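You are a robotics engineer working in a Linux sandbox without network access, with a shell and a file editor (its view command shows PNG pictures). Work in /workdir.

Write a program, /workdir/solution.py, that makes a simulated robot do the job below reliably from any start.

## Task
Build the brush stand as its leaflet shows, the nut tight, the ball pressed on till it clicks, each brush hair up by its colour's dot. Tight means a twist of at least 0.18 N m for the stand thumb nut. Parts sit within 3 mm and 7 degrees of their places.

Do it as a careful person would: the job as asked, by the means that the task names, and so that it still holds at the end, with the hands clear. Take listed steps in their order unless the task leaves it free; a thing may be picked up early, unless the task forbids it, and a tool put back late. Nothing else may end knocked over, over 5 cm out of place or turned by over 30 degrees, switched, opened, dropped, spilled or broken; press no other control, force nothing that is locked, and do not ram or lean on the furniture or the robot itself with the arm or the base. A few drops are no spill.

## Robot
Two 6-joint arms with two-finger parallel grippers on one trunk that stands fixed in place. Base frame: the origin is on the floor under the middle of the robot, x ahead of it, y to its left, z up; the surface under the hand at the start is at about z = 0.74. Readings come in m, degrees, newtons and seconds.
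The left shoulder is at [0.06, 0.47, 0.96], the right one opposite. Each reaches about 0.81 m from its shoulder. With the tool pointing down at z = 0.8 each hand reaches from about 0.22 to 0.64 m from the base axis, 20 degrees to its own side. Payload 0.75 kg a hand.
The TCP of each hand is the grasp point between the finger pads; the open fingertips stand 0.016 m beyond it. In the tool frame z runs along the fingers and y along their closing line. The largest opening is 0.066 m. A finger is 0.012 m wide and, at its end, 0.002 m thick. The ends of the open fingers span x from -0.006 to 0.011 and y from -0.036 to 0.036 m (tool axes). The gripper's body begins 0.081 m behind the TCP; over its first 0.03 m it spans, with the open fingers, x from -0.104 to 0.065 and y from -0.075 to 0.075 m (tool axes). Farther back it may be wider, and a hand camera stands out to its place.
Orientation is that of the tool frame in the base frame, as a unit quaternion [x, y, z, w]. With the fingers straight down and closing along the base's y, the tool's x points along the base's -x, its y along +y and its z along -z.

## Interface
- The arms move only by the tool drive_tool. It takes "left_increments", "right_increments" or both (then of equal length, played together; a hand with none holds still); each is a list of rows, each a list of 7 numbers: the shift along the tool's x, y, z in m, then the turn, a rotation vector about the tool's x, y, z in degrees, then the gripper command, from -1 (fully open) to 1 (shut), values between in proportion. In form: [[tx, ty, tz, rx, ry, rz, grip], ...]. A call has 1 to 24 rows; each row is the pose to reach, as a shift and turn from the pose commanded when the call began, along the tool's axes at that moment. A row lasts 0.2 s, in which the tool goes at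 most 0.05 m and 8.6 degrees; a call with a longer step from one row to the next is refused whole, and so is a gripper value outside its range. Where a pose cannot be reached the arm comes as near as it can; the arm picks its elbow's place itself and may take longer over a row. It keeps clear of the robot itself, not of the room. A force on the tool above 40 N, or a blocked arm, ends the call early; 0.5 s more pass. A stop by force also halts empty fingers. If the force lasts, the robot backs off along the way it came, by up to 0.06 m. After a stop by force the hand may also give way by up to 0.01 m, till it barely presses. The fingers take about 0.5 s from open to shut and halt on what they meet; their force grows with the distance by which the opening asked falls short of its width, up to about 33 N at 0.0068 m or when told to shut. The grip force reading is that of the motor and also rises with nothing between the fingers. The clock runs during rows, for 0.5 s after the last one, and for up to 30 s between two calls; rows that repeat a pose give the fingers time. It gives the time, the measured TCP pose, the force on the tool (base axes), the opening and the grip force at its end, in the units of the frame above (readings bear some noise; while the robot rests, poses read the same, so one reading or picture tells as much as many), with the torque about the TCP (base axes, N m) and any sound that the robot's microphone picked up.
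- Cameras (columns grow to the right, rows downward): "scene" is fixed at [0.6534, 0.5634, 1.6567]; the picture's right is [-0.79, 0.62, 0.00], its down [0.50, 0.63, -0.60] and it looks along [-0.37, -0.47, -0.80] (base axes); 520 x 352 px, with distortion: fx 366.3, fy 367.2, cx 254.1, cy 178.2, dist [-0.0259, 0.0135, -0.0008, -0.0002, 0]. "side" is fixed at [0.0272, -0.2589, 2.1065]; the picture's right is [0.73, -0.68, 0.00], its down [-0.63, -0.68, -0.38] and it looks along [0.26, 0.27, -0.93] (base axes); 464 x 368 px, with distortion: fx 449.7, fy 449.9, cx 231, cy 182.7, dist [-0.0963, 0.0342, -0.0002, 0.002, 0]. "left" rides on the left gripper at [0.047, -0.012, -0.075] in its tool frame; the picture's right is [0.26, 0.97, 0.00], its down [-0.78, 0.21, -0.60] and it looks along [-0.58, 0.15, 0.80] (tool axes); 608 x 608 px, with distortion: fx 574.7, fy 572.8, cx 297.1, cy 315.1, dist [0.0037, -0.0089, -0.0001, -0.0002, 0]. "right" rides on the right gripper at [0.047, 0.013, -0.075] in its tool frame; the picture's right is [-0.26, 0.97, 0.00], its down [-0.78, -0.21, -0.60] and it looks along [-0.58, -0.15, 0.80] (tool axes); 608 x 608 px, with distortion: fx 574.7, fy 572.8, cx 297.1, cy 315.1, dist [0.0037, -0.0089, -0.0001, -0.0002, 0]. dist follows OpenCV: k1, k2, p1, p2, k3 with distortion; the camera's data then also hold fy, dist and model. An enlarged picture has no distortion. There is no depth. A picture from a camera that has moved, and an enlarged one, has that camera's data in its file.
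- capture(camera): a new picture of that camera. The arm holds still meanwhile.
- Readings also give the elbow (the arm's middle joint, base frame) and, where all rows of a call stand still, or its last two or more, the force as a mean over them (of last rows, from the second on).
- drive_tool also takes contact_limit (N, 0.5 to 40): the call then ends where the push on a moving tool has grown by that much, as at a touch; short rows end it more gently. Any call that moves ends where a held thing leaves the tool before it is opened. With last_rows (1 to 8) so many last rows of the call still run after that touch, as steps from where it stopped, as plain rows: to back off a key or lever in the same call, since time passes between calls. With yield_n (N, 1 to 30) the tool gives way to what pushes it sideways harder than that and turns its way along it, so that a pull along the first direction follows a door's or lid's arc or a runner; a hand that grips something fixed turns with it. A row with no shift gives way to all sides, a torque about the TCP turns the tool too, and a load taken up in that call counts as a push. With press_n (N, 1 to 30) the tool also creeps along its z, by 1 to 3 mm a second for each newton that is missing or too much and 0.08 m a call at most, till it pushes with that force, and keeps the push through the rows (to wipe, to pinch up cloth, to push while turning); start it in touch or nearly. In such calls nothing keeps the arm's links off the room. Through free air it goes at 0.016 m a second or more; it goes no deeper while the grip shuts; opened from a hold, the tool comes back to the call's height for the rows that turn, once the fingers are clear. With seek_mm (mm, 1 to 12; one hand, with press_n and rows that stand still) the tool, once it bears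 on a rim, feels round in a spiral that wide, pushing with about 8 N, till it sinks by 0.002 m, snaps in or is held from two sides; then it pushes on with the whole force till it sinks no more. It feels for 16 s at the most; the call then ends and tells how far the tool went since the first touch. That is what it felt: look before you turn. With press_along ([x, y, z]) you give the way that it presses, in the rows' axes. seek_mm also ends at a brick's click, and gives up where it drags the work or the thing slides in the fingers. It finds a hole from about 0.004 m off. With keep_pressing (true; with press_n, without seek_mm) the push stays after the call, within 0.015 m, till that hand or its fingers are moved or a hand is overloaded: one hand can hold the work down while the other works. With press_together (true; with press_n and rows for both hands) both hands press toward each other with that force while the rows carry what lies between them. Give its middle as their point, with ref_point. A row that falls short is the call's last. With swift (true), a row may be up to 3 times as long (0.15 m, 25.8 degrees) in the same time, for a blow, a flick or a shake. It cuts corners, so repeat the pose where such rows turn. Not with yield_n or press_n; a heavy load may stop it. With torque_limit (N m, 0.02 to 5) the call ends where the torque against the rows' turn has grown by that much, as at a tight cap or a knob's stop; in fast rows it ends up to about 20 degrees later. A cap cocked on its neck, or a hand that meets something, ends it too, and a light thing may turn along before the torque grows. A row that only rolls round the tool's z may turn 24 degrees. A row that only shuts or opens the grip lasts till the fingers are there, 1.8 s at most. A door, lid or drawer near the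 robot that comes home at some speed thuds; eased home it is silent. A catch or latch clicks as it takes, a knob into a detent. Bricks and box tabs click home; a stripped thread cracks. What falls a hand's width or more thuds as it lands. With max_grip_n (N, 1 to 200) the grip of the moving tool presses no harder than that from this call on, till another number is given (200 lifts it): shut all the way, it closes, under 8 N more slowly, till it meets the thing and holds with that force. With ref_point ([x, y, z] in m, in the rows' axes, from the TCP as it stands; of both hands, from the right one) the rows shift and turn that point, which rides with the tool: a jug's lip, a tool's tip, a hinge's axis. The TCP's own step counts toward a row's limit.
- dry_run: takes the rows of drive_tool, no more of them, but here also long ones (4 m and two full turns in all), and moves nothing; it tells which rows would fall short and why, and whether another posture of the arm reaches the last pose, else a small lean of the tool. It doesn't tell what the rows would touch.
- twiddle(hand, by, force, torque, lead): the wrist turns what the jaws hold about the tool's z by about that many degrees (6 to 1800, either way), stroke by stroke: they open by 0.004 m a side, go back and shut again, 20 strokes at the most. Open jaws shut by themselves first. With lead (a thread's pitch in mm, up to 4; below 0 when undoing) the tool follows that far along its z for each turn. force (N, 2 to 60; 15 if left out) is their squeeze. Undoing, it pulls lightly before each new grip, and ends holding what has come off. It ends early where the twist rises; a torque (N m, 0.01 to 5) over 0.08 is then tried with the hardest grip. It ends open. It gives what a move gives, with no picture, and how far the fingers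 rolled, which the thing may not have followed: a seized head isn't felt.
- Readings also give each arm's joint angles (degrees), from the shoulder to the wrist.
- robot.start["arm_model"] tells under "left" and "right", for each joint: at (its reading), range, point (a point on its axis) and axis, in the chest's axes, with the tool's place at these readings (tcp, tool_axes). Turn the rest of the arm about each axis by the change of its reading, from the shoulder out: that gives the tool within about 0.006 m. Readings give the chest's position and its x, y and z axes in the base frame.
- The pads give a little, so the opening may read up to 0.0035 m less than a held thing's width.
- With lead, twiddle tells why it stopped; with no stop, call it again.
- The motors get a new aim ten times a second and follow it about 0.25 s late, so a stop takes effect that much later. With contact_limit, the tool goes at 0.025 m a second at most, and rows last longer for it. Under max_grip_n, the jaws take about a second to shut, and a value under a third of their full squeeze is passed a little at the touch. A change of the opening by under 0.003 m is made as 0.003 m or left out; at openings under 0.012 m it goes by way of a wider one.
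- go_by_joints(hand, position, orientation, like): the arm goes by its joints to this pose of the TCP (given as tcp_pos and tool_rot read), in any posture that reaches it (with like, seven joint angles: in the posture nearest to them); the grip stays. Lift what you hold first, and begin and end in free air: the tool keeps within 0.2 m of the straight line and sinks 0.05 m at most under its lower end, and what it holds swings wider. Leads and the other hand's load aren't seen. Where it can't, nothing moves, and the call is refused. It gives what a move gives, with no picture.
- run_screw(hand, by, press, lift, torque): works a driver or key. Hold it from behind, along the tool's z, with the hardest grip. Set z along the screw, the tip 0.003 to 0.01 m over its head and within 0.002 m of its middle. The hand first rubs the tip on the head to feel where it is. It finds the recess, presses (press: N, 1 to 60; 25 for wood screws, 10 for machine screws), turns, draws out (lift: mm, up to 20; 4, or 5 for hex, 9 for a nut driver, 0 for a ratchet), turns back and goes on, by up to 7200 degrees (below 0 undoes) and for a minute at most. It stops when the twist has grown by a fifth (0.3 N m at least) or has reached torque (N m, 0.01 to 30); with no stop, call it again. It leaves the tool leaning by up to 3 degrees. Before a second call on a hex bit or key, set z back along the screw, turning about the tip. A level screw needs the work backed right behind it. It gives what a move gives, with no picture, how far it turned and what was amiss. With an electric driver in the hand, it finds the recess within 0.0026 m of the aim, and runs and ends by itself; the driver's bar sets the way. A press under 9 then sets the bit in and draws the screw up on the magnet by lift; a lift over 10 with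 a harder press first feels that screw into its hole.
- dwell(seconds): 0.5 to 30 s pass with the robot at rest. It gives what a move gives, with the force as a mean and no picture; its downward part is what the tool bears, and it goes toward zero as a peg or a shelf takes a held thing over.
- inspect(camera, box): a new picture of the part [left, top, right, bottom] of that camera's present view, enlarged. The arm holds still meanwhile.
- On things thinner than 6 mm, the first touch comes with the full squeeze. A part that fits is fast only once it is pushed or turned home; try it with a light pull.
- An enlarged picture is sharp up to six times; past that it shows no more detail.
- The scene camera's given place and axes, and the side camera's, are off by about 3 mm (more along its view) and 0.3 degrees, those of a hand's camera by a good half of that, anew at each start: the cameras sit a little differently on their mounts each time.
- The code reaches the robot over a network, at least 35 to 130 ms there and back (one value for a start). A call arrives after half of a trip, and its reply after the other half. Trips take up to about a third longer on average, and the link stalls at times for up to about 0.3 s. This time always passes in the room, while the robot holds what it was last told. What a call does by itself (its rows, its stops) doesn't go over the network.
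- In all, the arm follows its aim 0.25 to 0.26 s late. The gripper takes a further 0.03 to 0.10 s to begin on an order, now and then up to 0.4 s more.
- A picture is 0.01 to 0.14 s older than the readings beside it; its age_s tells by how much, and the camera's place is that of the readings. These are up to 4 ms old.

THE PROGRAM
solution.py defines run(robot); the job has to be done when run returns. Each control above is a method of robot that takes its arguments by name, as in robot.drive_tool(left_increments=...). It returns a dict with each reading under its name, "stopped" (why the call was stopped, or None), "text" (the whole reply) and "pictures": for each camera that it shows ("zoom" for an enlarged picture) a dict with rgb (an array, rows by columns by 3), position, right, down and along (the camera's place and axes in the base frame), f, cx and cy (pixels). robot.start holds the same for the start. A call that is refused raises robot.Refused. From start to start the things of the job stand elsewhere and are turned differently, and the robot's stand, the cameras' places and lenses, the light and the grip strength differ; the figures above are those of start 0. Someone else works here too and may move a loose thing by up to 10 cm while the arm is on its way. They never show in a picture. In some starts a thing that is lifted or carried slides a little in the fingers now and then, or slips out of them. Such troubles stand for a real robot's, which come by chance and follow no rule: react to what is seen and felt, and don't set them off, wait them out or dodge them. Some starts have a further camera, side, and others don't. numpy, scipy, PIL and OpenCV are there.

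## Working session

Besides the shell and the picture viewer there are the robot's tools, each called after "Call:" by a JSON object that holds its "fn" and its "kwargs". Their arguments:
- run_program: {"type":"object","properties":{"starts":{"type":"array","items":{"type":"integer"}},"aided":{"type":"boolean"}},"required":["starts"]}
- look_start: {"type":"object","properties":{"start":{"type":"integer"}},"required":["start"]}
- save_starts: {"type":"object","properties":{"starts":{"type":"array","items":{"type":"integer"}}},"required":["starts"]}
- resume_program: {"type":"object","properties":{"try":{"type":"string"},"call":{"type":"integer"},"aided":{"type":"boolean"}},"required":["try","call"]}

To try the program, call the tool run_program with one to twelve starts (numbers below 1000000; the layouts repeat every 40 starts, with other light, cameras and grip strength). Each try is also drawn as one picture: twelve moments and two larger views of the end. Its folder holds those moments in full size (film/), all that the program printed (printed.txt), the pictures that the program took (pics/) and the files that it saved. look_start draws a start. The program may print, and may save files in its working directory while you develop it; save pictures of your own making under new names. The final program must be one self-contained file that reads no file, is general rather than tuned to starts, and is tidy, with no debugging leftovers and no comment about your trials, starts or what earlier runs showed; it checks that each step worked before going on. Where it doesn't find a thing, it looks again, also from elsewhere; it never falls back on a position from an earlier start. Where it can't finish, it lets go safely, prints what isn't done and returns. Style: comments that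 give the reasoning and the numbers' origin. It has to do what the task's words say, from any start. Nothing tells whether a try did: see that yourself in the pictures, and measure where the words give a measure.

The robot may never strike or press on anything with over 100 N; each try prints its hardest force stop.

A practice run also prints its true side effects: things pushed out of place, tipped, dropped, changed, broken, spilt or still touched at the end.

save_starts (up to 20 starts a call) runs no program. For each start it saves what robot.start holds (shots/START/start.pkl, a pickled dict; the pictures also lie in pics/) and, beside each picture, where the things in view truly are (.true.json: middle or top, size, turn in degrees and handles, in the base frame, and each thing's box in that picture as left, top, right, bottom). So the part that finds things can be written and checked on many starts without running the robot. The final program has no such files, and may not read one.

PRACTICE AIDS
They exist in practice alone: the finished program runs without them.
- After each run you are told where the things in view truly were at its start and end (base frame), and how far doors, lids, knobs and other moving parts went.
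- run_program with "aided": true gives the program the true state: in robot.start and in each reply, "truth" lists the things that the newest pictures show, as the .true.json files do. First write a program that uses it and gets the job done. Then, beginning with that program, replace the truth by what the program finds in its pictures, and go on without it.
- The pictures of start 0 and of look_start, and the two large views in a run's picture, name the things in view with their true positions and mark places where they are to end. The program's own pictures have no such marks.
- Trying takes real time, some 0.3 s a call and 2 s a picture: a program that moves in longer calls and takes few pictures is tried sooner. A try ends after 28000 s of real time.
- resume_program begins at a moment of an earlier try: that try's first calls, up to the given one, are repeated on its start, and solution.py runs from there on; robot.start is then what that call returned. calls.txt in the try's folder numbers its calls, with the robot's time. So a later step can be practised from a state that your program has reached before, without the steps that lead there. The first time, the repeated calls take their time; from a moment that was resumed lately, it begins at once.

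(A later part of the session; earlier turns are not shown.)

```bash
cd /workdir && cat src/c_shapes.py src/d_vision.py
```

```text
# ---------------------------------------------------------------------------
# Shapes: what a thing looks like from anywhere, and the room it takes
# ---------------------------------------------------------------------------

def circle(centre, radius, count, axes=(X, Y)):
    """Points and tangents round a circle."""
    angles = (np.arange(count)[:, None] + 0.5) * 2 * math.pi / count
    outward = np.cos(angles) * axes[0] + np.sin(angles) * axes[1]
    return centre + radius * outward, np.cos(angles) * axes[1] - np.sin(angles) * axes[0]


def line(start, end, count):
    """Points and tangents along a line; the ends are left out, for corners blur."""
    return start + np.linspace(0.12, 0.88, count)[:, None] * (end - start), np.tile(unit(end - start), (count, 1))


def around(corners, count):
    """Evenly spaced points and tangents round a polygon."""
    sides = np.roll(corners, -1, axis=0) - corners
    ends = np.cumsum(np.linalg.norm(sides, axis=1))
    along = (np.arange(count) + 0.5) / count * ends[-1]
    side = np.searchsorted(ends, along)
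    return (corners + sides)[side] - (ends[side] - along)[:, None] * unit(sides)[side], unit(sides)[side]


def square(half, height):
    return [np.array([x * half, y * half, height]) for x, y in ((1, 1), (-1, 1), (-1, -1), (1, -1))]


def square_edges(half, height, count=10):
    corners = square(half, height)
    return [line(corners[k - 1], corners[k], count) for k in range(4)]


def station(index, radius, height):
    """One of the eight places round the post; they lie half a step off its flats."""
    return radius * level((22.5 + 45 * index) * DEG) + height * Z


def station_circles(radius, height, size, count=14):
    return [circle(station(k, radius, height), size, count) for k in range(8)]


class Turned:
    """A turned part: its profile as (radius, height) in mm, anticlockwise from below.

    The origin is the middle of its underside. sharp is the stretch of the
    profile that shows clear edges, and marks are further edges on the part.
    A smooth part is convex and shows only its silhouette and marks.
    """

    CELL = 0.2 * MM
    BORDER = 15 * MM

    def __init__(self, profile, marks=(), sharp=slice(None), smooth=False):
        self.profile = np.array(profile, float) * MM
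        self.sharp = [] if smooth else self.profile[sharp]
        self.mesh = np.vstack([circle(z * Z, r, 32)[0] for r, z in self.profile]) if smooth else None
        self.radius, self.height = self.profile.max(0)
        self.middle = 0.5 * self.height * Z
        self.size = math.hypot(self.radius, self.height / 2)
        rims = [circle(z * Z, r, 72 if r > 20 * MM else 44 if r > 5.5 * MM else 14) for r, z in self.sharp if r > 0]
        self.edges = rims + list(marks)
        rings = np.vstack([np.linspace(a, b, 1 + int(norm(b - a) / (8 * MM)), endpoint=False)
                           for a, b in zip(self.profile, np.roll(self.profile, -1, axis=0))])
        self.skin = np.vstack([circle(z * Z, r, 4 + int(r / (1.2 * MM)))[0] for r, z in rings])
        columns, rows = ((self.profile.max(0) + [self.BORDER, 2 * self.BORDER]) / self.CELL).astype(int)
        filled = np.zeros((rows, columns), np.uint8)
        cv2.fillPoly(filled, [np.round((self.profile + [0, self.BORDER]) / self.CELL).astype(np.int32)], 1)
        self.depths = self.CELL * (cv2.distanceTransform(1 - filled, cv2.DIST_L2, 5)
                                   - np.maximum(cv2.distanceTransform(filled, cv2.DIST_L2, 5) - 1, 0))
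        self.tops = np.where(filled.any(0), self.CELL * (rows - 1 - filled[::-1].argmax(0)) - self.BORDER, -1)

    def top(self, points):
        """The height of its top over or under points; far below where it has none."""
        across = np.hypot(points[..., 0], points[..., 1]) / self.CELL
        return self.tops[np.minimum(across.astype(int), len(self.tops) - 1)]

    def distance(self, points):
        """How far points are from the surface; below zero inside."""
        across = np.hypot(points[..., 0], points[..., 1]) / self.CELL
        up = (points[..., 2] + self.BORDER) / self.CELL
        row, column = np.clip(up, 0, len(self.depths) - 1), np.minimum(across, self.depths.shape[1] - 1)
        beyond = self.CELL * np.hypot(across - column, up - row)
        return self.depths[(row + 0.5).astype(int), (column + 0.5).astype(int)] + beyond

    def hides(self, points, eye):
        """Which points this shape hides from the eye."""
        rays = eye - points
        flat = np.maximum((rays[:, :2] ** 2).sum(1), 1e-12)
        nearest = -(points[:, :2] * rays[:, :2]).sum(1) / flat
        half = np.sqrt(np.maximum(nearest ** 2 + (self.radius ** 2 - (points[:, :2] ** 2).sum(1)) / flat, 0))
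        ends = (np.array([[0], [self.height]]) - points[:, 2]) / np.where(rays[:, 2] == 0, 1e-12, rays[:, 2])
        enters = np.maximum.reduce([nearest - half, ends.min(0), 0 * half])
        leaves = np.minimum.reduce([nearest + half, ends.max(0), 0 * half + 1])
        crossing = enters < leaves
        along = enters[crossing, None] + np.linspace(0.02, 0.98, 24) * (leaves - enters)[crossing, None]
        samples = points[crossing, None] + along[..., None] * rays[crossing, None]
        crossing[crossing] = (self.distance(samples) < -0.5 * self.CELL).any(1)
        return crossing

    def outline(self, eye):
        """Points and tangents of all edges and limbs as from the eye, and which of them show."""
        edges = list(self.edges)
        if self.mesh is not None:
            rays = (self.mesh - eye) @ swing(Z, self.middle - eye)
            corners = self.mesh[cv2.convexHull(np.float32(rays[:, :2] / rays[:, 2:]), returnPoints=False)[:, 0]]
            edges.append(around(corners, 90))
        real = [True] * len(edges)
        for (r0, z0), (r1, z1) in zip(self.sharp, self.sharp[1:]):
            if z1 > z0 and r0 > 0 and r1 > 0:
                cosine = (r0 + (r1 - r0) * (eye[2] - z0) / (z1 - z0)) / max(math.hypot(*eye[:2]), 1e-9)
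                for sense in (-1, 1):
                    side = level(heading(eye) + sense * math.acos(np.clip(cosine, -1, 1)))
                    count = 30 if z1 - z0 > 50 * MM else 12 if z1 - z0 > 17 * MM else 6 if z1 - z0 > 3.5 * MM else 2
                    edges.append(line(r0 * side + z0 * Z, r1 * side + z1 * Z, count))
                    real.append(abs(cosine) < 0.95)
        points, tangents = (np.vstack(column) for column in zip(*edges))
        return points, tangents, np.repeat(real, [len(edge[0]) for edge in edges]) & ~self.hides(points, eye)


class Group:
    """Several things taken as one shape, in the frame of the first."""

    def __init__(self, things):
        self.members = [(thing.shape, inverse(things[0].frame) @ thing.frame) for thing in things]
        self.middle, self.radius = things[0].shape.middle, things[0].shape.radius

    def outline(self, eye):
        columns = []
        for shape, place in self.members:
            points, tangents, shown = shape.outline(apply(inverse(place), eye))
            points = apply(place, points)
            for other, there in self.members:
                if other is not shape:
                    shown &= ~other.hides(apply(inverse(there), points), apply(inverse(there), eye))
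            columns.append((points, tangents @ place[:3, :3].T, shown))
        return [np.concatenate(column) for column in zip(*columns)]


class Block:
    """A box about its middle."""

    def __init__(self, sides):
        self.half = np.array(sides) / 2
        self.middle = np.zeros(3)
        self.size = norm(self.half)

    def distance(self, points):
        beyond = abs(points) - self.half
        return np.linalg.norm(np.maximum(beyond, 0), axis=-1) + np.minimum(beyond.max(-1), 0)

    def top(self, points):
        return np.where((abs(points[..., :2]) < self.half[:2]).all(-1), self.half[2], -1)

    def hides(self, points, eye):
        # A millimetre is taken off each side, so that what lies against the box stays in sight.
        slabs = (np.array([[[-1]], [[1]]]) * (self.half - MM) - points) / (eye - points + 1e-12)
        return np.maximum(slabs.min(0).max(1), 0) < np.minimum(slabs.max(0).min(1), 1)


class Cluster:
    """An arm as an obstacle to the other: its balls, the mere points among them thinned out.

    They are made 15 mm fatter, for near itself the robot would steer off the commanded path.
    """

    middle, size = np.zeros(3), 9.0

    def __init__(self, balls):
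        self.balls = np.vstack([balls[balls[:, 3] > 0] + (0, 0, 0, 15 * MM), balls[balls[:, 3] == 0][::5] + (0, 0, 0, 5 * MM)])

    def distance(self, points):
        return (cdist(points, self.balls[:, :3]) - self.balls[:, 3]).min(1)


class Thing:
    """A shape with a name, a paint and, once it has been seen, a place. The fingers may come close to some."""

    def __init__(self, name, shape, frame=None, close=False, paint=None):
        self.name, self.shape, self.frame, self.close, self.paint = name, shape, frame, close, paint

    @property
    def middle(self):
        return apply(self.frame, self.shape.middle)

    @property
    def axis(self):
        return self.frame[:3, 2]


# ---------------------------------------------------------------------------
# Pictures, and fitting shapes to their edges
# ---------------------------------------------------------------------------

def camera_pose(picture):
    axes = np.c_[picture["right"], picture["down"], picture["along"]]
    return pose(Rotation.from_matrix(axes).as_matrix(), picture["position"])


def finger_corners(opening, sense, height):
    """The corners of one finger's cross-section at this height along the tool's z.

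    The tip is centred 2.7 mm off the TCP and the finger flares by 0.3 mm per
    mm behind it, as its outline in the hand cameras shows.
    """
    back = FINGER_TIP - height
    half = 5.6 * MM + 0.3 * back
    inner, outer = opening / 2 + 0.02 * back, opening / 2 + 2.7 * MM + 0.31 * back
    return np.array([(FINGER_MIDDLE + x, sense * y, height)
                     for x, y in ((-half, inner), (half, inner), (half, outer), (-half, outer))])


class View:
    """A hand camera's picture with its calibrated pose.

    The lens distorts by about a tenth of a pixel, so it is taken as a pinhole.
    """

    def __init__(self, picture, arm):
        self.rgb = np.ascontiguousarray(picture["rgb"], np.uint8)
        self.focal = np.array([picture["f"], picture.get("fy") or picture["f"]])
        self.centre = np.array([picture["cx"], picture["cy"]])
        self.arm, self.joints, self.opening = arm, arm.joints, arm.opening
        self.reported = camera_pose(picture) @ inverse(arm.mount)
        self.grains, self.tones = {}, None
        self.relocate()

    def relocate(self):
        """Take up the arm's latest calibration and blank out its fingers."""
        self.frame = self.arm.corrected(self.reported, self.joints) @ self.arm.true_mount
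        self.eye = self.frame[:3, 3]
        self.free = np.zeros(self.rgb.shape[:2], np.uint8)
        self.free[4:-4, 4:-4] = 1
        self.blank_fingers(self.frame @ inverse(self.arm.true_mount), self.opening)

    def blank_fingers(self, tool, opening):
        band = int(2 * self.arm.mount_doubt * self.scale(tool[:3, 3])) + 1
        for sense in (-1, 1):
            corners = np.vstack([finger_corners(opening, sense, z) for z in (FINGER_TIP, -55 * MM)])
            hull = cv2.convexHull(self.pixels(apply(tool, corners)).astype(np.int32))
            cv2.fillPoly(self.free, [hull], 0)
            cv2.polylines(self.free, [hull], True, 0, min(band, 100))

    def pixels(self, points):
        local = (points - self.eye) @ self.frame[:3, :3]
        return self.centre + self.focal * local[..., :2] / np.maximum(local[..., 2:], 1e-3)

    def rays(self, pixels):
        flat = (np.asarray(pixels, float) - self.centre) / self.focal
        return unit(np.concatenate([flat, np.ones_like(flat[..., :1])], -1) @ self.frame[:3, :3].T)

    def at_height(self, pixels, height):
        rays = self.rays(pixels)
        return self.eye + rays * (height - self.eye[2]) / np.minimum(rays[..., 2:], -1e-3)

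    def scale(self, point):
        """Pixels per metre at this point."""
        return self.focal[0] / max(float((point - self.eye) @ self.frame[:3, 2]), 1e-3)

    def shows(self, pixels):
        return self.at(self.free, pixels) > 0

    def sees(self, points, others):
        """Which points are in the picture and not hidden by those other things."""
        shown = self.shows(self.pixels(points))
        rays = unit(points - self.eye)
        for other in others:
            towards = other.middle - self.eye
            if ((rays @ towards) ** 2 > towards @ towards - other.shape.size ** 2).any():
                back = inverse(other.frame)
                shown &= ~other.shape.hides(apply(back, points), apply(back, self.eye))
        return shown

    def colours(self, pixels):
        return sample(self.rgb, pixels)

    def balance(self, board):
        """Take out colour cast and exposure, with the board as a grey card: its commonest colour."""
        pixels = self.pixels(apply(board, grid(BOARD_SIDES, 20 * MM).reshape(-1, 3)))
        colours = self.colours(pixels[self.shows(pixels)])
        alike = cdist(colours, colours) < 22
        if len(colours) > 60 and alike.sum(1).max() > 0.35 * len(colours):
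            self.arm.gains = BOARD_GREY / np.maximum(colours[alike[alike.sum(1).argmax()]].mean(0), 1)
        self.tones = hsv(cv2.blur(self.rgb, (3, 3)) * np.float32(self.arm.gains))

    def painted(self, paint, pixels=None):
        """Whether the balanced picture shows this paint, at these pixels or at all of them."""
        hue, saturation, value = np.moveaxis(self.tones if pixels is None else self.at(self.tones, pixels), -1, 0)
        middle, spread, palest, fullest, darkest, brightest = PAINTS[paint]
        return ((abs(wrap(hue - middle, 360)) <= spread) & (palest <= saturation) & (saturation <= fullest)
                & (darkest <= value) & (value <= brightest))

    def at(self, image, pixels):
        limit = np.array(image.shape[1::-1]) - 1
        column, row = np.moveaxis(np.clip(pixels + 0.5, 0, limit).astype(int), -1, 0)
        return image[row, column]

    def edge_directions(self, shrink):
        """At each pixel of the shrunk picture, twice its edge's angle as a complex number up to 1 long."""
        if shrink not in self.grains:
            small, free = (cv2.resize(image.astype(np.float32), None, fx=1 / shrink, fy=1 / shrink,
                                      interpolation=cv2.INTER_AREA) for image in (self.rgb, self.free))
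            slopes = (cv2.Sobel(small, -1, 1, 0) + 1j * cv2.Sobel(small, -1, 0, 1)) / 8
            # Faint and strong edges count alike, once well above the grain.
            field = (slopes ** 2).sum(2) / ((abs(slopes) ** 2).sum(2) + 6.0 ** 2) * (free > 0.9)
            self.grains[shrink] = gaussian_filter(field.astype(np.complex64), 0.7)
        return self.grains[shrink]

    def outline(self, shape, frame, others=()):
        """The shape's visible edge points: in space, in the picture, and their normals there."""
        points, tangents, shown = shape.outline(apply(inverse(frame), self.eye))
        points, tangents = apply(frame, points[shown]), tangents[shown] @ frame[:3, :3].T
        pixels = self.pixels(points)
        shown = self.sees(points, others)
        along = unit(self.pixels(points + 0.1 * MM * tangents) - pixels)
        return points[shown], pixels[shown], np.c_[-along[shown, 1], along[shown, 0]]


def hsv(rgb):
    """Hue in degrees, saturation and value from 0 to 1, for colours in the last axis."""
    rgb = np.asarray(rgb, np.float32)
    return cv2.cvtColor(rgb.reshape(1, -1, 3) / 255, cv2.COLOR_RGB2HSV).reshape(rgb.shape)


def sample(image, pixels):
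    """The image's values between its pixels."""
    limit = np.array(image.shape[1::-1]) - 1.001
    pixels = np.clip(pixels, 0, limit)
    whole = pixels.astype(int)
    x, y = whole[..., 0], whole[..., 1]
    u, v = (pixels - whole)[..., :1], (pixels - whole)[..., 1:]
    return ((image[y, x] * (1 - u) + image[y, x + 1] * u) * (1 - v)
            + (image[y + 1, x] * (1 - u) + image[y + 1, x + 1] * u) * v)


def edge_offsets(view, pixels, normals, reach):
    """How far along its normal each point finds an edge, and how clear that is (0 to 1)."""
    steps = np.arange(-reach - 2, reach + 3)
    across = pixels[:, None] + steps[:, None] * normals[:, None]
    tangents = np.c_[normals[:, 1], -normals[:, 0]][:, None]
    profile = sum(view.colours(across + shift * tangents) for shift in (-1.3, 0, 1.3)) / 3
    slope = np.linalg.norm(profile[:, 2:] - profile[:, :-2], axis=2) / 2
    before, here, after = slope[:, :-2], slope[:, 1:-1], slope[:, 2:]
    # Grain makes slopes of up to about 2 levels a pixel; a ripple beside a
    # far stronger edge is the camera's sharpening.
    peak = (here >= before) & (here > after) & (here > 2.0) & view.shows(across[:, 2:-2])
    peak &= here > 0.35 * cv2.dilate(slope, np.ones((1, 7)))[:, 1:-1]
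    clearness = peak * here / (here + 6.0)
    best = np.argmax(clearness * np.exp(-0.5 * (steps[2:-2] / (0.8 * reach)) ** 2), axis=1)
    before, here, after, clearness = (a[np.arange(len(best)), best] for a in (before, here, after, clearness))
    return best - reach + 0.5 * (after - before) / np.maximum(2 * here - before - after, 1e-6), clearness


def match(shape, frame, view, reach, others=(), normal=None):
    """Slide a guess by up to reach to where its outline best matches the picture: (score, frame).

    It slides in the plane with this normal, or else across the line of sight.
    """
    middle = apply(frame, shape.middle)
    _, pixels, normals = view.outline(shape, frame, others)
    # About 25 pixels to the radius forgive a guess that is a few per cent or degrees out.
    shrink = max(1, round(view.scale(middle) * min(max(shape.radius, 10 * MM), 22 * MM) / 25))
    field = view.edge_directions(shrink)
    steps = int(min(reach * view.scale(middle) / shrink, 70)) + 1
    scores = np.zeros((2 * steps + 1,) * 2)
    padded = np.pad(field, steps + 1)
    for (x, y), phase in zip(((pixels + 0.5) / shrink).astype(int) + 1, (normals[:, 0] - 1j * normals[:, 1]) ** 2):
        scores += (padded[y:y + 2 * steps + 1, x:x + 2 * steps + 1] * phase).real
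    offset = (np.array(np.unravel_index(scores.argmax(), scores.shape)[::-1]) - steps) * shrink
    ray = view.rays(view.pixels(middle) + offset)
    normal = ray if normal is None else normal
    moved = view.eye + ray * ((middle - view.eye) @ normal) / (ray @ normal)
    return scores.max() / max(len(pixels), 40), shifted(frame, moved - middle)


class Fit:
    """A shape's pose fitted to the edges in one or more views.

    doubt is the guess's standard deviation: three shifts and three turns
    along the given axes, about the given pivot in the shape. support tells
    what share of the visible outline lies on an edge.
    """

    def __init__(self, shape, guess, views, doubt, others=(), axes=None, pivot=None, reach=6):
        pivot = shape.middle if pivot is None else pivot
        spin = np.kron(np.eye(2), np.eye(3) if axes is None else axes)
        prior = spin @ np.diag(np.asarray(doubt, float) ** -2) @ spin.T
        start = here = guess @ pose(position=pivot)
        for width in (reach, reach, 0.7 * reach, 0.5 * reach, 0.35 * reach, 2, 2, 2):
            width = max(2, round(width))
            slopes, offsets, clearness = self.measure(shape, here, pivot, views, others, width)
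            moved, step = difference(here, start), np.zeros(6)
            for tolerance in (0.7 * width, 0.45 * width, 0.3 * width):
                misses = offsets - slopes @ step
                # An edge point is good to about half a pixel.
                weights = clearness / (1 + (misses / tolerance) ** 2) ** 2 / 0.5 ** 2
                self.information = slopes.T @ (slopes * weights[:, None]) + prior
                step = np.linalg.solve(self.information, slopes.T @ (weights * offsets) - prior @ moved)
            here = nudged(here, step)
        self.frame = here @ pose(position=-pivot)
        self.count = len(offsets)
        self.hits = float((np.minimum(2 * clearness, 1) * (abs(offsets - slopes @ step) < 1.0)).sum())
        self.support = self.hits / max(self.count, 20)

    @staticmethod
    def measure(shape, here, pivot, views, others, width):
        rows = [(np.zeros((0, 6)), np.zeros(0), np.zeros(0))]
        for view in views:
            points, pixels, normals = view.outline(shape, here @ pose(position=-pivot), others)
            if len(points):
                depth = (points - view.eye) @ view.frame[:3, 2]
                local = np.c_[normals * view.focal, -(normals * (pixels - view.centre)).sum(1)] / depth[:, None]
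                slope = local @ view.frame[:3, :3].T
                offsets, clearness = edge_offsets(view, pixels, normals, width)
                rows.append((np.c_[slope, np.cross(points - here[:3, 3], slope)],
                             np.where(clearness > 0, offsets, 0), clearness))
        return (np.concatenate(column) for column in zip(*rows))
```

```bash
cd /workdir && cat src/e_arm.py src/f_kit.py
```

```text
# ---------------------------------------------------------------------------
# One arm: where it truly is, and moving it there without touching anything
# ---------------------------------------------------------------------------

# How far the readings may be out, as standard deviations: six joint zeros, the
# shoulder's place (3) and lean (2), the camera's place (3) and turn (3) on the hand.
ERROR_SIZES = np.r_[[0.4 * DEG] * 3, [2 * DEG] * 3, [4 * MM] * 3, [0.5 * DEG] * 2, [1.5 * MM] * 3, [0.15 * DEG] * 3]
# A joint rests off its command by a sag per N m of weight, and stops short of
# it by a friction band (both from commands against readings in free air).
SAG = np.array([0, 0.165, 0.1, 0.75, 0.3, 0.7]) * DEG
BAND = np.array([0.08, 0.3, 0.3, 0.16, 0.19, 0.18]) * DEG
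BAND_PER_LOAD = np.array([0, 0.065, 0.03, 0, 0, 0]) * DEG


class Trouble(Exception):
    """A step did not work; it may be tried again."""


@functools.lru_cache(maxsize=None)
def hand_balls(opening_mm, sign):
    """The hand as balls (x, y, z, radius) in the tool's frame, from pictures of it by the other hand."""
    balls = [(x, y, -86, 17) for x in (-11, 7) for y in range(-64, 65, 16)]
    balls += [(0, 0, -115, 36), (0, 0, -150, 32), (0, 0, -180, 32), (0, 0, -205, 32)]
    balls += [(-38, 0, -114, 15), (-68, 0, -120, 28), (-90, 0, -112, 28)]
    balls += [(35, -8 * sign, -90, 9), (54, -13 * sign, -82, 14)]
    balls += [(x, sense * (opening_mm / 2 + 14), -64, 14) for x in (-13, 3, 19) for sense in (-1, 1)]
    balls = list(np.array(balls) * MM)
    for sense, height in itertools.product((-1, 1), (16, 13, 9, 5, 0, -5, -11, -17, -24, -31, -39, -47, -55)):
        corners = finger_corners(opening_mm * MM, sense, height * MM)
        for start, end in zip(corners, np.roll(corners, 1, axis=0)):
            count = math.ceil(norm(end - start) / (7 * MM))
            balls += [(*point, 0) for point in np.linspace(start, end, count, endpoint=False)]
    return np.array(balls)


def gap(balls, things):
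    """The least distance from these balls to those things."""
    least = 1.0
    for thing in things:
        local = (balls[:, :3] - thing.frame[:3, 3]) @ thing.frame[:3, :3]
        near = ((local - thing.shape.middle) ** 2).sum(1) < (thing.shape.size + balls[:, 3] + min(least, 0.03)) ** 2
        if near.any():
            least = min(least, (thing.shape.distance(local[near]) - balls[near, 3]).min())
    return least


class Arm:
    def __init__(self, robot, side, obstacles):
        self.robot, self.side, self.obstacles = robot, side, obstacles
        self.sign = 1 if side == "left" else -1
        self.senses = np.array([-self.sign, 1, 1, -self.sign, 1, -self.sign])
        start = robot.start
        self.shoulder = np.round(np.add(start["chest position"], start["arm_model"][side]["point"][1]), 3)
        self.set_errors(np.zeros(len(ERROR_SIZES)))
        self.heard_snap = False
        self.read(start)
        self.mount = inverse(self.reported) @ camera_pose(start["pictures"][side])
        self.mount_doubt = 4 * MM
        self.gains = np.ones(3)
        self.other = None
        self.grip = -1.0
        self.load, self.in_hand = None, None
        self.command, self.aim, self.trend = self.joints, self.joints, np.zeros(6)
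        self.command_known = False

    # -- where the arm is

    def read(self, reply):
        self.reported = pose(Rotation.from_quat(reply[f"{self.side}_tool_rot"]).as_matrix(),
                             reply[f"{self.side}_tcp_pos"])
        self.joints = np.delete(reply[f"{self.side}_joint angles"], 2) * DEG * self.senses
        self.opening = reply[f"{self.side}_grip_width"]
        self.twist = reply[f"{self.side}_moment"][2]
        self.heard_snap |= "snap" in str(reply.get("heard"))

    def set_errors(self, errors):
        self.errors = errors
        self.base = pose(turn([*errors[9:11], 0]), self.shoulder + errors[6:9])

    def nominal(self, joints):
        return shifted(links(joints)[0], self.shoulder)

    def forward(self, joints):
        return self.base @ links(joints + self.errors[:6])[0]

    def corrected(self, reported, joints):
        """The true pose for a reported one; the pose reading is finer than the joints'."""
        return self.forward(joints) @ inverse(self.nominal(joints)) @ reported

    @property
    def tool(self):
        return self.corrected(self.reported, self.joints)

    @property
    def true_mount(self):
        return nudged(self.mount, self.errors[11:])

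    # -- planning

    def solutions(self, tool):
        return [joints - self.errors[:6] for joints in postures(inverse(self.base) @ tool)]

    def reach(self, tool, near=None):
        """The posture for a pose, nearest to near or else least twisted; None if there is none."""
        near = np.zeros(6) if near is None else near
        return min(self.solutions(tool), key=lambda joints: abs(joints - near).sum(), default=None)

    def straight(self, joints, goal, step=5 * MM):
        """Postures along the straight way from these joints to a pose; None if the arm can't follow it."""
        start = self.forward(joints)
        move = difference(goal, start)
        count = max(1, math.ceil(max(norm(move[:3]), 0.1 * norm(move[3:])) / step))
        path = [joints]
        for k in range(1, count + 1):
            path.append(self.reach(nudged(start, move * k / count), path[-1]))
            # A jump means that the wrist flips or passes its straight, singular posture.
            if path[-1] is None or abs(path[-1] - path[-2]).max() > 4 * DEG + 1.2 * DEG * step / MM:
                return None
        return path[1:]

    def arc(self, joints, centre, angle):
        """Postures that turn the tool about the upright through centre, as far as the arm can follow."""
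        start, path = self.forward(joints), [joints]
        for part in np.linspace(0, angle, math.ceil(abs(angle) / (6 * DEG)) + 1)[1:]:
            step = self.straight(path[-1], pose(about_z(part), centre) @ shifted(start, -centre), 15 * MM)
            if step is None:
                break
            path += step
        return path[1:]

    def looking(self, target, distance, azimuth, tilt, roll=0.0, row=-0.22):
        """The pose that shows the target in the upper part of the picture, clear of the fingers."""
        rotation = tool_axes(azimuth, tilt, roll)
        return pose(rotation, target - rotation @ apply(self.mount, distance * unit(np.array([0, row, 1.0]))))

    def balls(self, joints, opening=None, carried=None):
        """Arm, hand and what it carries (a shape and its pose in the hand) as balls in the room."""
        tool, elbow, wrist, _ = links(joints + self.errors[:6])
        hand = hand_balls(round((self.opening if opening is None else opening) / MM), self.sign)
        if carried:
            hand = np.vstack([hand, np.pad(apply(carried[1], carried[0].skin), ((0, 0), (0, 1)))])
        limbs = np.vstack([np.linspace(0 * elbow, elbow, 6), np.linspace(elbow, wrist, 10)])
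        points = apply(self.base, np.vstack([apply(tool, hand[:, :3]), limbs]))
        return np.c_[points, np.r_[hand[:, 3], [0.045] * 6, [0.032] * 10]]

    def bulk(self, joints):
        return Thing(f"{self.side} arm", Cluster(self.balls(joints, carried=self.carried)), np.eye(4))

    def surroundings(self):
        """All that the arm must keep off, the other arm included."""
        return self.obstacles() + [self.other.bulk(self.other.joints)]

    @property
    def carried(self):
        return (self.load.shape, self.in_hand) if self.load else None

    def route(self, goal):
        """Corners of a free way to a posture: direct, or with the shoulder raised, or by chance corners."""
        things, start = self.surroundings(), self.joints

        def room(joints):
            return gap(self.balls(joints, carried=self.carried), things)

        ends = [(self.forward(joints), room(joints)) for joints in (start, goal)]

        @functools.lru_cache(maxsize=None)
        def free(a, b):
            a, b = np.array(a), np.array(b)
            count = 2 + int(abs(b - a) @ (0.6, 0.6, 0.45, 0.2, 0.22, 0.12) / 0.015)
            for joints in np.linspace(a, b, count)[np.argsort(np.arange(count) % 5, kind="stable")]:
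                # Lagging joints stray by a centimetre, so keep 2 cm, but less where an end is that tight.
                tool = self.forward(joints)
                need = min(0.02, *(there - MM + 0.15 * norm(tool[:3, 3] - end[:3, 3]) for end, there in ends))
                if room(joints) < need:
                    return False
            return True

        lifts = [np.array(lift) * DEG for lift in ((0, 0, 0, 0, 0, 0), (0, -7, 0, 0, 0, 0), (0, -14, 8, 0, 0, 0),
                                                   (0, -22, 4, 0, 0, 0), (0, -38, 18, 0, 0, 0))]
        ways = [[start + lifts[a], goal + lifts[b]] for a, b in sorted(itertools.product(range(5), repeat=2), key=sum)]
        chance = np.random.default_rng(0)
        for early, late in ways * 8:
            ways.append([early, (early + late) / 2 + lifts[2] + chance.normal(0, 20 * DEG, 6), late])
        for way in ways:
            corners = sparing_wrist([start, *(np.clip(joints, LOWEST, HIGHEST) for joints in way), goal])
            if all(free(tuple(a), tuple(b)) for a, b in zip(corners, corners[1:])):
                return corners[1:]
        raise Trouble(f"no free way for the {self.side} arm")

    # -- moving

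    def jump(self, goal):
        """Go to a near posture by the joints. Unlike rows, this needs no knowledge of the last command."""
        joints = goal - SAG * gravity_torques(goal)
        tool = self.nominal(joints)
        self.check(joints, self.robot.go_by_joints(
            hand=self.side, position=tool[:3, 3].tolist(), orientation=Rotation.from_matrix(tool[:3, :3]).as_quat().tolist(),
            like=np.insert(joints * self.senses / DEG, 2, 0).tolist()))
        self.aim, self.command_known = goal, True

    def check(self, command, reply):
        """Take in a move's reply. If it stopped, fell short or took another posture, the command is unknown."""
        self.read(reply)
        self.command = command
        if reply["stopped"] or "out of reach" in reply["text"] or abs(self.joints - command).max() > 20 * DEG:
            self.command, self.aim, self.command_known = self.joints, self.joints, False
            raise Trouble(reply["stopped"] or f"the {self.side} arm did not get there")

    def follow(self, path, pace=1.0, rest=2, push=0.0, **options):
        """Drive through these postures, leading each joint by its sag and friction.

        push is a force with which the fingertips are to bear down.
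        """
        commands = [self.command]
        for joints in path:
            step = joints - self.aim
            self.trend = np.where(abs(step) > 0.02 * DEG, np.sign(step), self.trend)
            self.aim = joints
            load = gravity_torques(joints, push)
            goal = joints - SAG * load + self.trend * (BAND + BAND_PER_LOAD * abs(load))
            commands += self.rows_between(commands[-1], goal, pace)
        self.send(commands[1:] + commands[-1:] * rest, **options)

    def rows_between(self, start, goal, pace):
        """A joint move cut into rows that keep under a row's 0.05 m and 8.6 degrees."""
        count = 1
        while True:
            rows = np.linspace(start, goal, count + 1)
            poses = [self.nominal(joints) for joints in rows]
            steps = np.linalg.norm(np.reshape([difference(a, b) for a, b in zip(poses, poses[1:])], (-1, 2, 3)), axis=2)
            excess = max(*steps.max(0) / (0.04, 8 * DEG), abs(goal - start).max() / count / (14 * DEG)) / pace
            if excess <= 1:
                return list(rows[1:])
            count = math.ceil(count * excess)

    def send(self, commands, **options):
        for begin in range(0, len(commands), 24):
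            batch = commands[begin:begin + 24]
            back = inverse(self.nominal(self.command))
            steps = [back @ self.nominal(joints) for joints in batch]
            rows = [[*step[:3, 3].tolist(), *(turn_vector(step) / DEG).tolist(), self.grip] for step in steps]
            self.check(batch[-1], self.robot.drive_tool(**{f"{self.side}_increments": rows}, **options))

    def travel(self, goal):
        """Go to a posture through free air."""
        if not self.command_known:
            self.jump(self.joints)
        if not np.allclose(goal, self.aim):
            self.follow(self.route(goal), pace=0.8)

    def slide(self, goal, step=5 * MM, **options):
        """Go straight to a pose, a step to a row."""
        path = self.straight(self.aim, goal, step)
        if path is None:
            raise Trouble(f"the {self.side} arm can't go straight there")
        self.follow(path, **options)

    @property
    def aimed(self):
        return self.forward(self.aim)

    def move_to(self, goal, step=5 * MM, **options):
        """Slide to a pose, allowing for the amount by which the tool now misses its aim."""
        self.slide(nudged(goal, difference(self.aimed, self.tool)), step, **options)

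    def move_by(self, shift, step=5 * MM, **options):
        self.slide(shifted(self.aimed, shift), step, **options)

    def home_in(self, goal, tolerance):
        """Bring the load to a pose from above.

        Each arrival scatters by half a millimetre, and friction spoils small corrections.
        So it arrives anew, always from the same side, until one arrival is good.
        """
        aim = goal @ inverse(self.in_hand)
        run_up = 12 * MM * Z + 4 * MM * np.cross(Z, unit(goal[:3, 3] - self.shoulder))
        for attempt in range(1, 11):
            self.slide(shifted(aim, run_up), 7 * MM, rest=0)
            self.slide(aim, 3 * MM, rest=0)
            here = self.tool @ self.in_hand
            miss = difference(goal, here)
            if max(norm(miss[:2]) / tolerance, abs(miss[2]) / (2.5 * MM), norm(miss[3:]) / (1.5 * DEG)) < 0.4 + 0.07 * attempt:
                return
            aim = nudged(here, miss * max(1 / attempt, 0.4)) @ inverse(here) @ aim

    def wiggle(self, radius):
        """Once round a small level circle, which frees the joints' friction and a part on a chamfer."""
        ring = [shifted(self.aimed, shift) for shift in circle(0 * Z, radius, 8)[0]]
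        self.follow([joints for goal in ring if (joints := self.reach(goal, self.aim)) is not None] + [self.aim])

    def park(self):
        """Draw back in front of the own shoulder, out of the other arm's way."""
        self.travel(self.reach(pose(tool_axes(0, 0), self.shoulder + (0.2, 0, 0.12))))

    def open(self, width=WIDEST):
        grip = float(max(1 - 2 * width / WIDEST, -1))
        if grip != self.grip:
            self.grip = grip
            self.send([self.command] * 2)

    def shut(self):
        self.grip = 1.0
        self.send([self.command] * 4)

    def holds(self, part):
        """Whether the shut fingers stand as wide as the part; their pads give by up to 3.5 mm."""
        return self.grip == 1 and -4.5 * MM < self.opening - part.width < 1.5 * MM

    # -- looking

    def look(self):
        return View(self.robot.capture(camera=self.side)["pictures"][self.side], self)

    def look_closely(self, point, radius):
        """An enlarged picture of a ball of this radius about the point."""
        picture = self.robot.start["pictures"][self.side]
        width = picture["rgb"].shape[1]
        local = apply(inverse(self.tool @ self.true_mount), point)
        scale = picture["f"] / max(local[2], 0.02)
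        # Six times is as much as the camera resolves.
        half = int(np.clip(radius * scale, width / 12, width / 2))
        x, y = np.clip(local[:2] * scale + (picture["cx"], picture["cy"]), half, width - half).astype(int).tolist()
        reply = self.robot.inspect(camera=self.side, box=[x - half, y - half, x + half, y + half])
        return View(reply["pictures"]["zoom"], self)


# ---------------------------------------------------------------------------
# The kit. Sizes are in mm, measured in enlarged pictures from several sides.
# ---------------------------------------------------------------------------

TABLE = 0.740
MAT = TABLE + 12 * MM
TIGHT = 0.18
ROD_TOP = 146 * MM
POST_SHOULDER = 115 * MM
HOLE_RING = 40 * MM
# The sockets' floor is 3 mm above the underside of their disc, which sits at 44 mm.
SOCKET_FLOOR = 47 * MM
BOARD_SIDES = (0.33, 0.80)
BOARD_GREY = np.array([128.0, 135.0, 133.0])
# The leaflet is an A3 tent card whose face leans back by 35 degrees.
LEAFLET_SIDES = (0.297, 0.42)
LEAFLET_LEAN = 35 * DEG

# The dots, anticlockwise from above as on the leaflet.
COLOURS = ("white", "black", "purple", "blue", "green", "yellow", "orange", "red")
# A paint is: hue and its spread (degrees), least and most saturation, least and most value.
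PAINTS = {
    "white": (0, 180, 0.0, 0.14, 0.64, 2.0),
    "black": (0, 180, 0.0, 0.50, 0.0, 0.33),
    "purple": (270, 22, 0.35, 1.0, 0.15, 2.0),
    "blue": (222, 22, 0.40, 1.0, 0.15, 2.0),
    "green": (125, 30, 0.35, 1.0, 0.15, 2.0),
    "yellow": (52, 11, 0.58, 1.0, 0.35, 2.0),
    "orange": (26, 12, 0.66, 1.0, 0.45, 2.0),
    "red": (0, 12, 0.50, 1.0, 0.28, 2.0),
    "brown": (22, 11, 0.22, 0.64, 0.12, 0.62),
    "brass": (45, 14, 0.45, 1.0, 0.20, 2.0),
    "wood": (48, 26, 0.16, 0.60, 0.45, 2.0),
    "grey": (0, 180, 0.0, 0.16, 0.3, 2.0),
}


class Part(Thing):
    """A loose part.

    width is its diameter where it is gripped, and floor the height in it down
    to which the fingertips go. slants are the angles between the fingers and
    its axis at which it can be fitted, best first. rests are the leans of its
    axis at which it comes to rest. drop is how far above its seat it is let go.
    A reversible part fits either way up, and a keyed one has a square hole.
    """

    def __init__(self, name, shape, paint, width, floor, slants, rests=(0,), drop=0, reversible=False, keyed=False):
        super().__init__(name, shape, paint=paint)
        self.width, self.floor, self.drop = width * MM, floor * MM, drop * MM
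        self.slants, self.rests = slants, np.array(rests) * DEG
        self.reversible, self.keyed = reversible, keyed
        self.coat = shape.skin
        self.slender = shape.height > 10 * shape.radius
        self.seat = None
        self.fitted = False
        self.doubtful = not self.slender

    def either_way(self):
        """Its pose and, if it is reversible, the same with the other end taken as its top."""
        return [self.frame] + [self.frame @ pose(about_y(math.pi), self.shape.height * Z)] * self.reversible


def foot_shape():
    # The white dot is a mere outline and the rim is rounded, so neither gives a clear edge.
    dots = station_circles(65 * MM, 14.2 * MM, 6.9 * MM, 24)[1:]
    post = [line(a, b, 24) for a, b in zip(square(5 * MM, 14 * MM), square(5 * MM, POST_SHOULDER))]
    return Turned([(0, 0), (76, 0), (76, 14), (4.9, 14), (4.9, 115), (2.9, 118), (2.9, 145), (2, 146), (0, 146)],
                  dots + post, slice(5, None))


def hubbed(rim, height, marks=()):
    """A dish or disc round the hub that they all have, with its square hole."""
    profile = [(5, 0), *rim, (12.5, rim[-1][1]), (12.5, height), (5, height)]
    return Turned(profile, square_edges(5.25 * MM, height * MM) + list(marks), slice(1, -1))


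def tube(outer, inner, height):
    return Turned([(inner, 0), (outer, 0), (outer, height), (inner, height)])


def ball_shape():
    """It is turned in six bands, and can rest on each; its hole is in the flat one."""
    marks = [circle(0 * Z, 7 * MM, 30), circle(0 * Z, 4.3 * MM, 20), circle(1.2 * MM * Z, 3.2 * MM, 20)]
    return Turned([(0, 9), (3.2, 9), (3.2, 1.2), (4.3, 0), (7, 0), (10.5, 4), (12, 10), (10.5, 16), (6.5, 20.5), (0, 22)],
                  marks, smooth=True)


def brush_shape(ferrule):
    """All handles taper alike; the ferrule starts where the length of the hair leaves room."""
    return Turned([(0, 0), (2.0, 0.5), (3.4, 35), (4.2, 60), (4.7, 82), (5.0, 104), (4.8, ferrule - 20),
                   (3.7, ferrule), (3.7, 175), (0, 190)], sharp=slice(0, 8))


def furniture():
    """The table, and the robot's own deck with the 25 mm by which the robot keeps clear of it."""
    return [Thing("table", Block((1.0, 1.6, 0.1)), pose(position=(0.7, 0, TABLE - 0.05)), close=True),
            Thing("deck", Block((0.4, 1.3, 0.1)), pose(position=(-0.01, 0, 0.808)))]


def board_fixtures(board):
    """The board, given the middle of its top, and what is fixed on it."""
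    blocks = [("far rack", (30, 210, 35), (30, -256)), ("near rack", (30, 210, 35), (-60, -256)),
              ("washer's rest", (32, 7, 8), (-110, 45)), ("peg", (14, 14, 12), (45, 135))]
    things = [Thing(name, Block(np.array(sides) * MM), board @ pose(position=np.r_[place, sides[2] / 2] * MM), paint="wood")
              for name, sides, place in blocks]
    return things + [Thing("board", Block((*BOARD_SIDES, 0.04)), shifted(board, -0.02 * Z), close=True)]


def rack_holes(board):
    return apply(board, [(x * MM, (-256 + 55 * k) * MM, 0) for x in (30, -60) for k in (-1.5, -0.5, 0.5, 1.5)])


def stack_parts():
    """What goes on the post, in the leaflet's order, each seated on the one before."""
    nut = Turned([(3.35, 0), (7.5, 0), (7.5, 5), (13, 5), (13, 13), (12, 14), (3.35, 14)])
    parts = [
        Part("drip dish", hubbed([(54, 0), (56, 8), (53.5, 8), (51, 3)], 16),
             "white", 25, 5.5, (50, 55, 45), keyed=True),
        Part("short sleeve", tube(11.5, 7.55, 14), "black", 23, 3, (48, 55, 42), (0, 90, 35), reversible=True),
        Part("socket disc", hubbed([(50, 0), (50, 11)], 23, station_circles(HOLE_RING, 11 * MM, 5.15 * MM)),
             "wood", 25, 13.5, (32, 25, 40, 50), keyed=True),
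        Part("long sleeve", tube(11.5, 7.55, 34), "black", 23, 16, (25, 15, 35, 45, 55), (0, 90, 35), reversible=True),
        Part("guide disc", hubbed([(50, 0), (50, 5.2), (49.3, 6)], 18, station_circles(HOLE_RING, 6 * MM, 5.7 * MM)),
             "brown", 25, 8.5, (25, 15, 35, 45, 55), keyed=True),
        Part("washer", tube(11, 3.5, 3), "red", 22, -1, (10, 18, 26, 35), drop=2.2, reversible=True),
        Part("thumb nut", nut, "brass", 26, 2, (18, 26, 35, 45), (0, 42, 90, 180), drop=5.6),
        Part("ball", ball_shape(), "brown", 24, 3, (10, 18, 26, 35, 45), (0, 49, 76, 104, 132, 167), drop=2),
    ]
    height = 14 * MM
    for part in parts:
        part.seat = pose(position=height * Z)
        height += part.shape.height
    # The ball does not reach the nut, for its hole is only 9 mm deep.
    parts[-1].seat = pose(position=(ROD_TOP - 9 * MM) * Z)
    return parts


def brush_parts():
    ferrules = dict(white=137, black=134.5, purple=142, blue=145.5, green=139.5, yellow=144, orange=148, red=151.5)
    brushes = [Part(f"{colour} brush", brush_shape(ferrules[colour]), colour, 10, 108, (45, 35, 55, 65, 78, 88),
                    (0, 89), drop=2) for colour in COLOURS]
    for index, brush in enumerate(brushes):
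        brush.seat = pose(position=station(index, HOLE_RING, SOCKET_FLOOR))
        brush.coat = brush.coat[brush.coat[:, 2] < (ferrules[COLOURS[index]] + 1) * MM]
    return brushes
```

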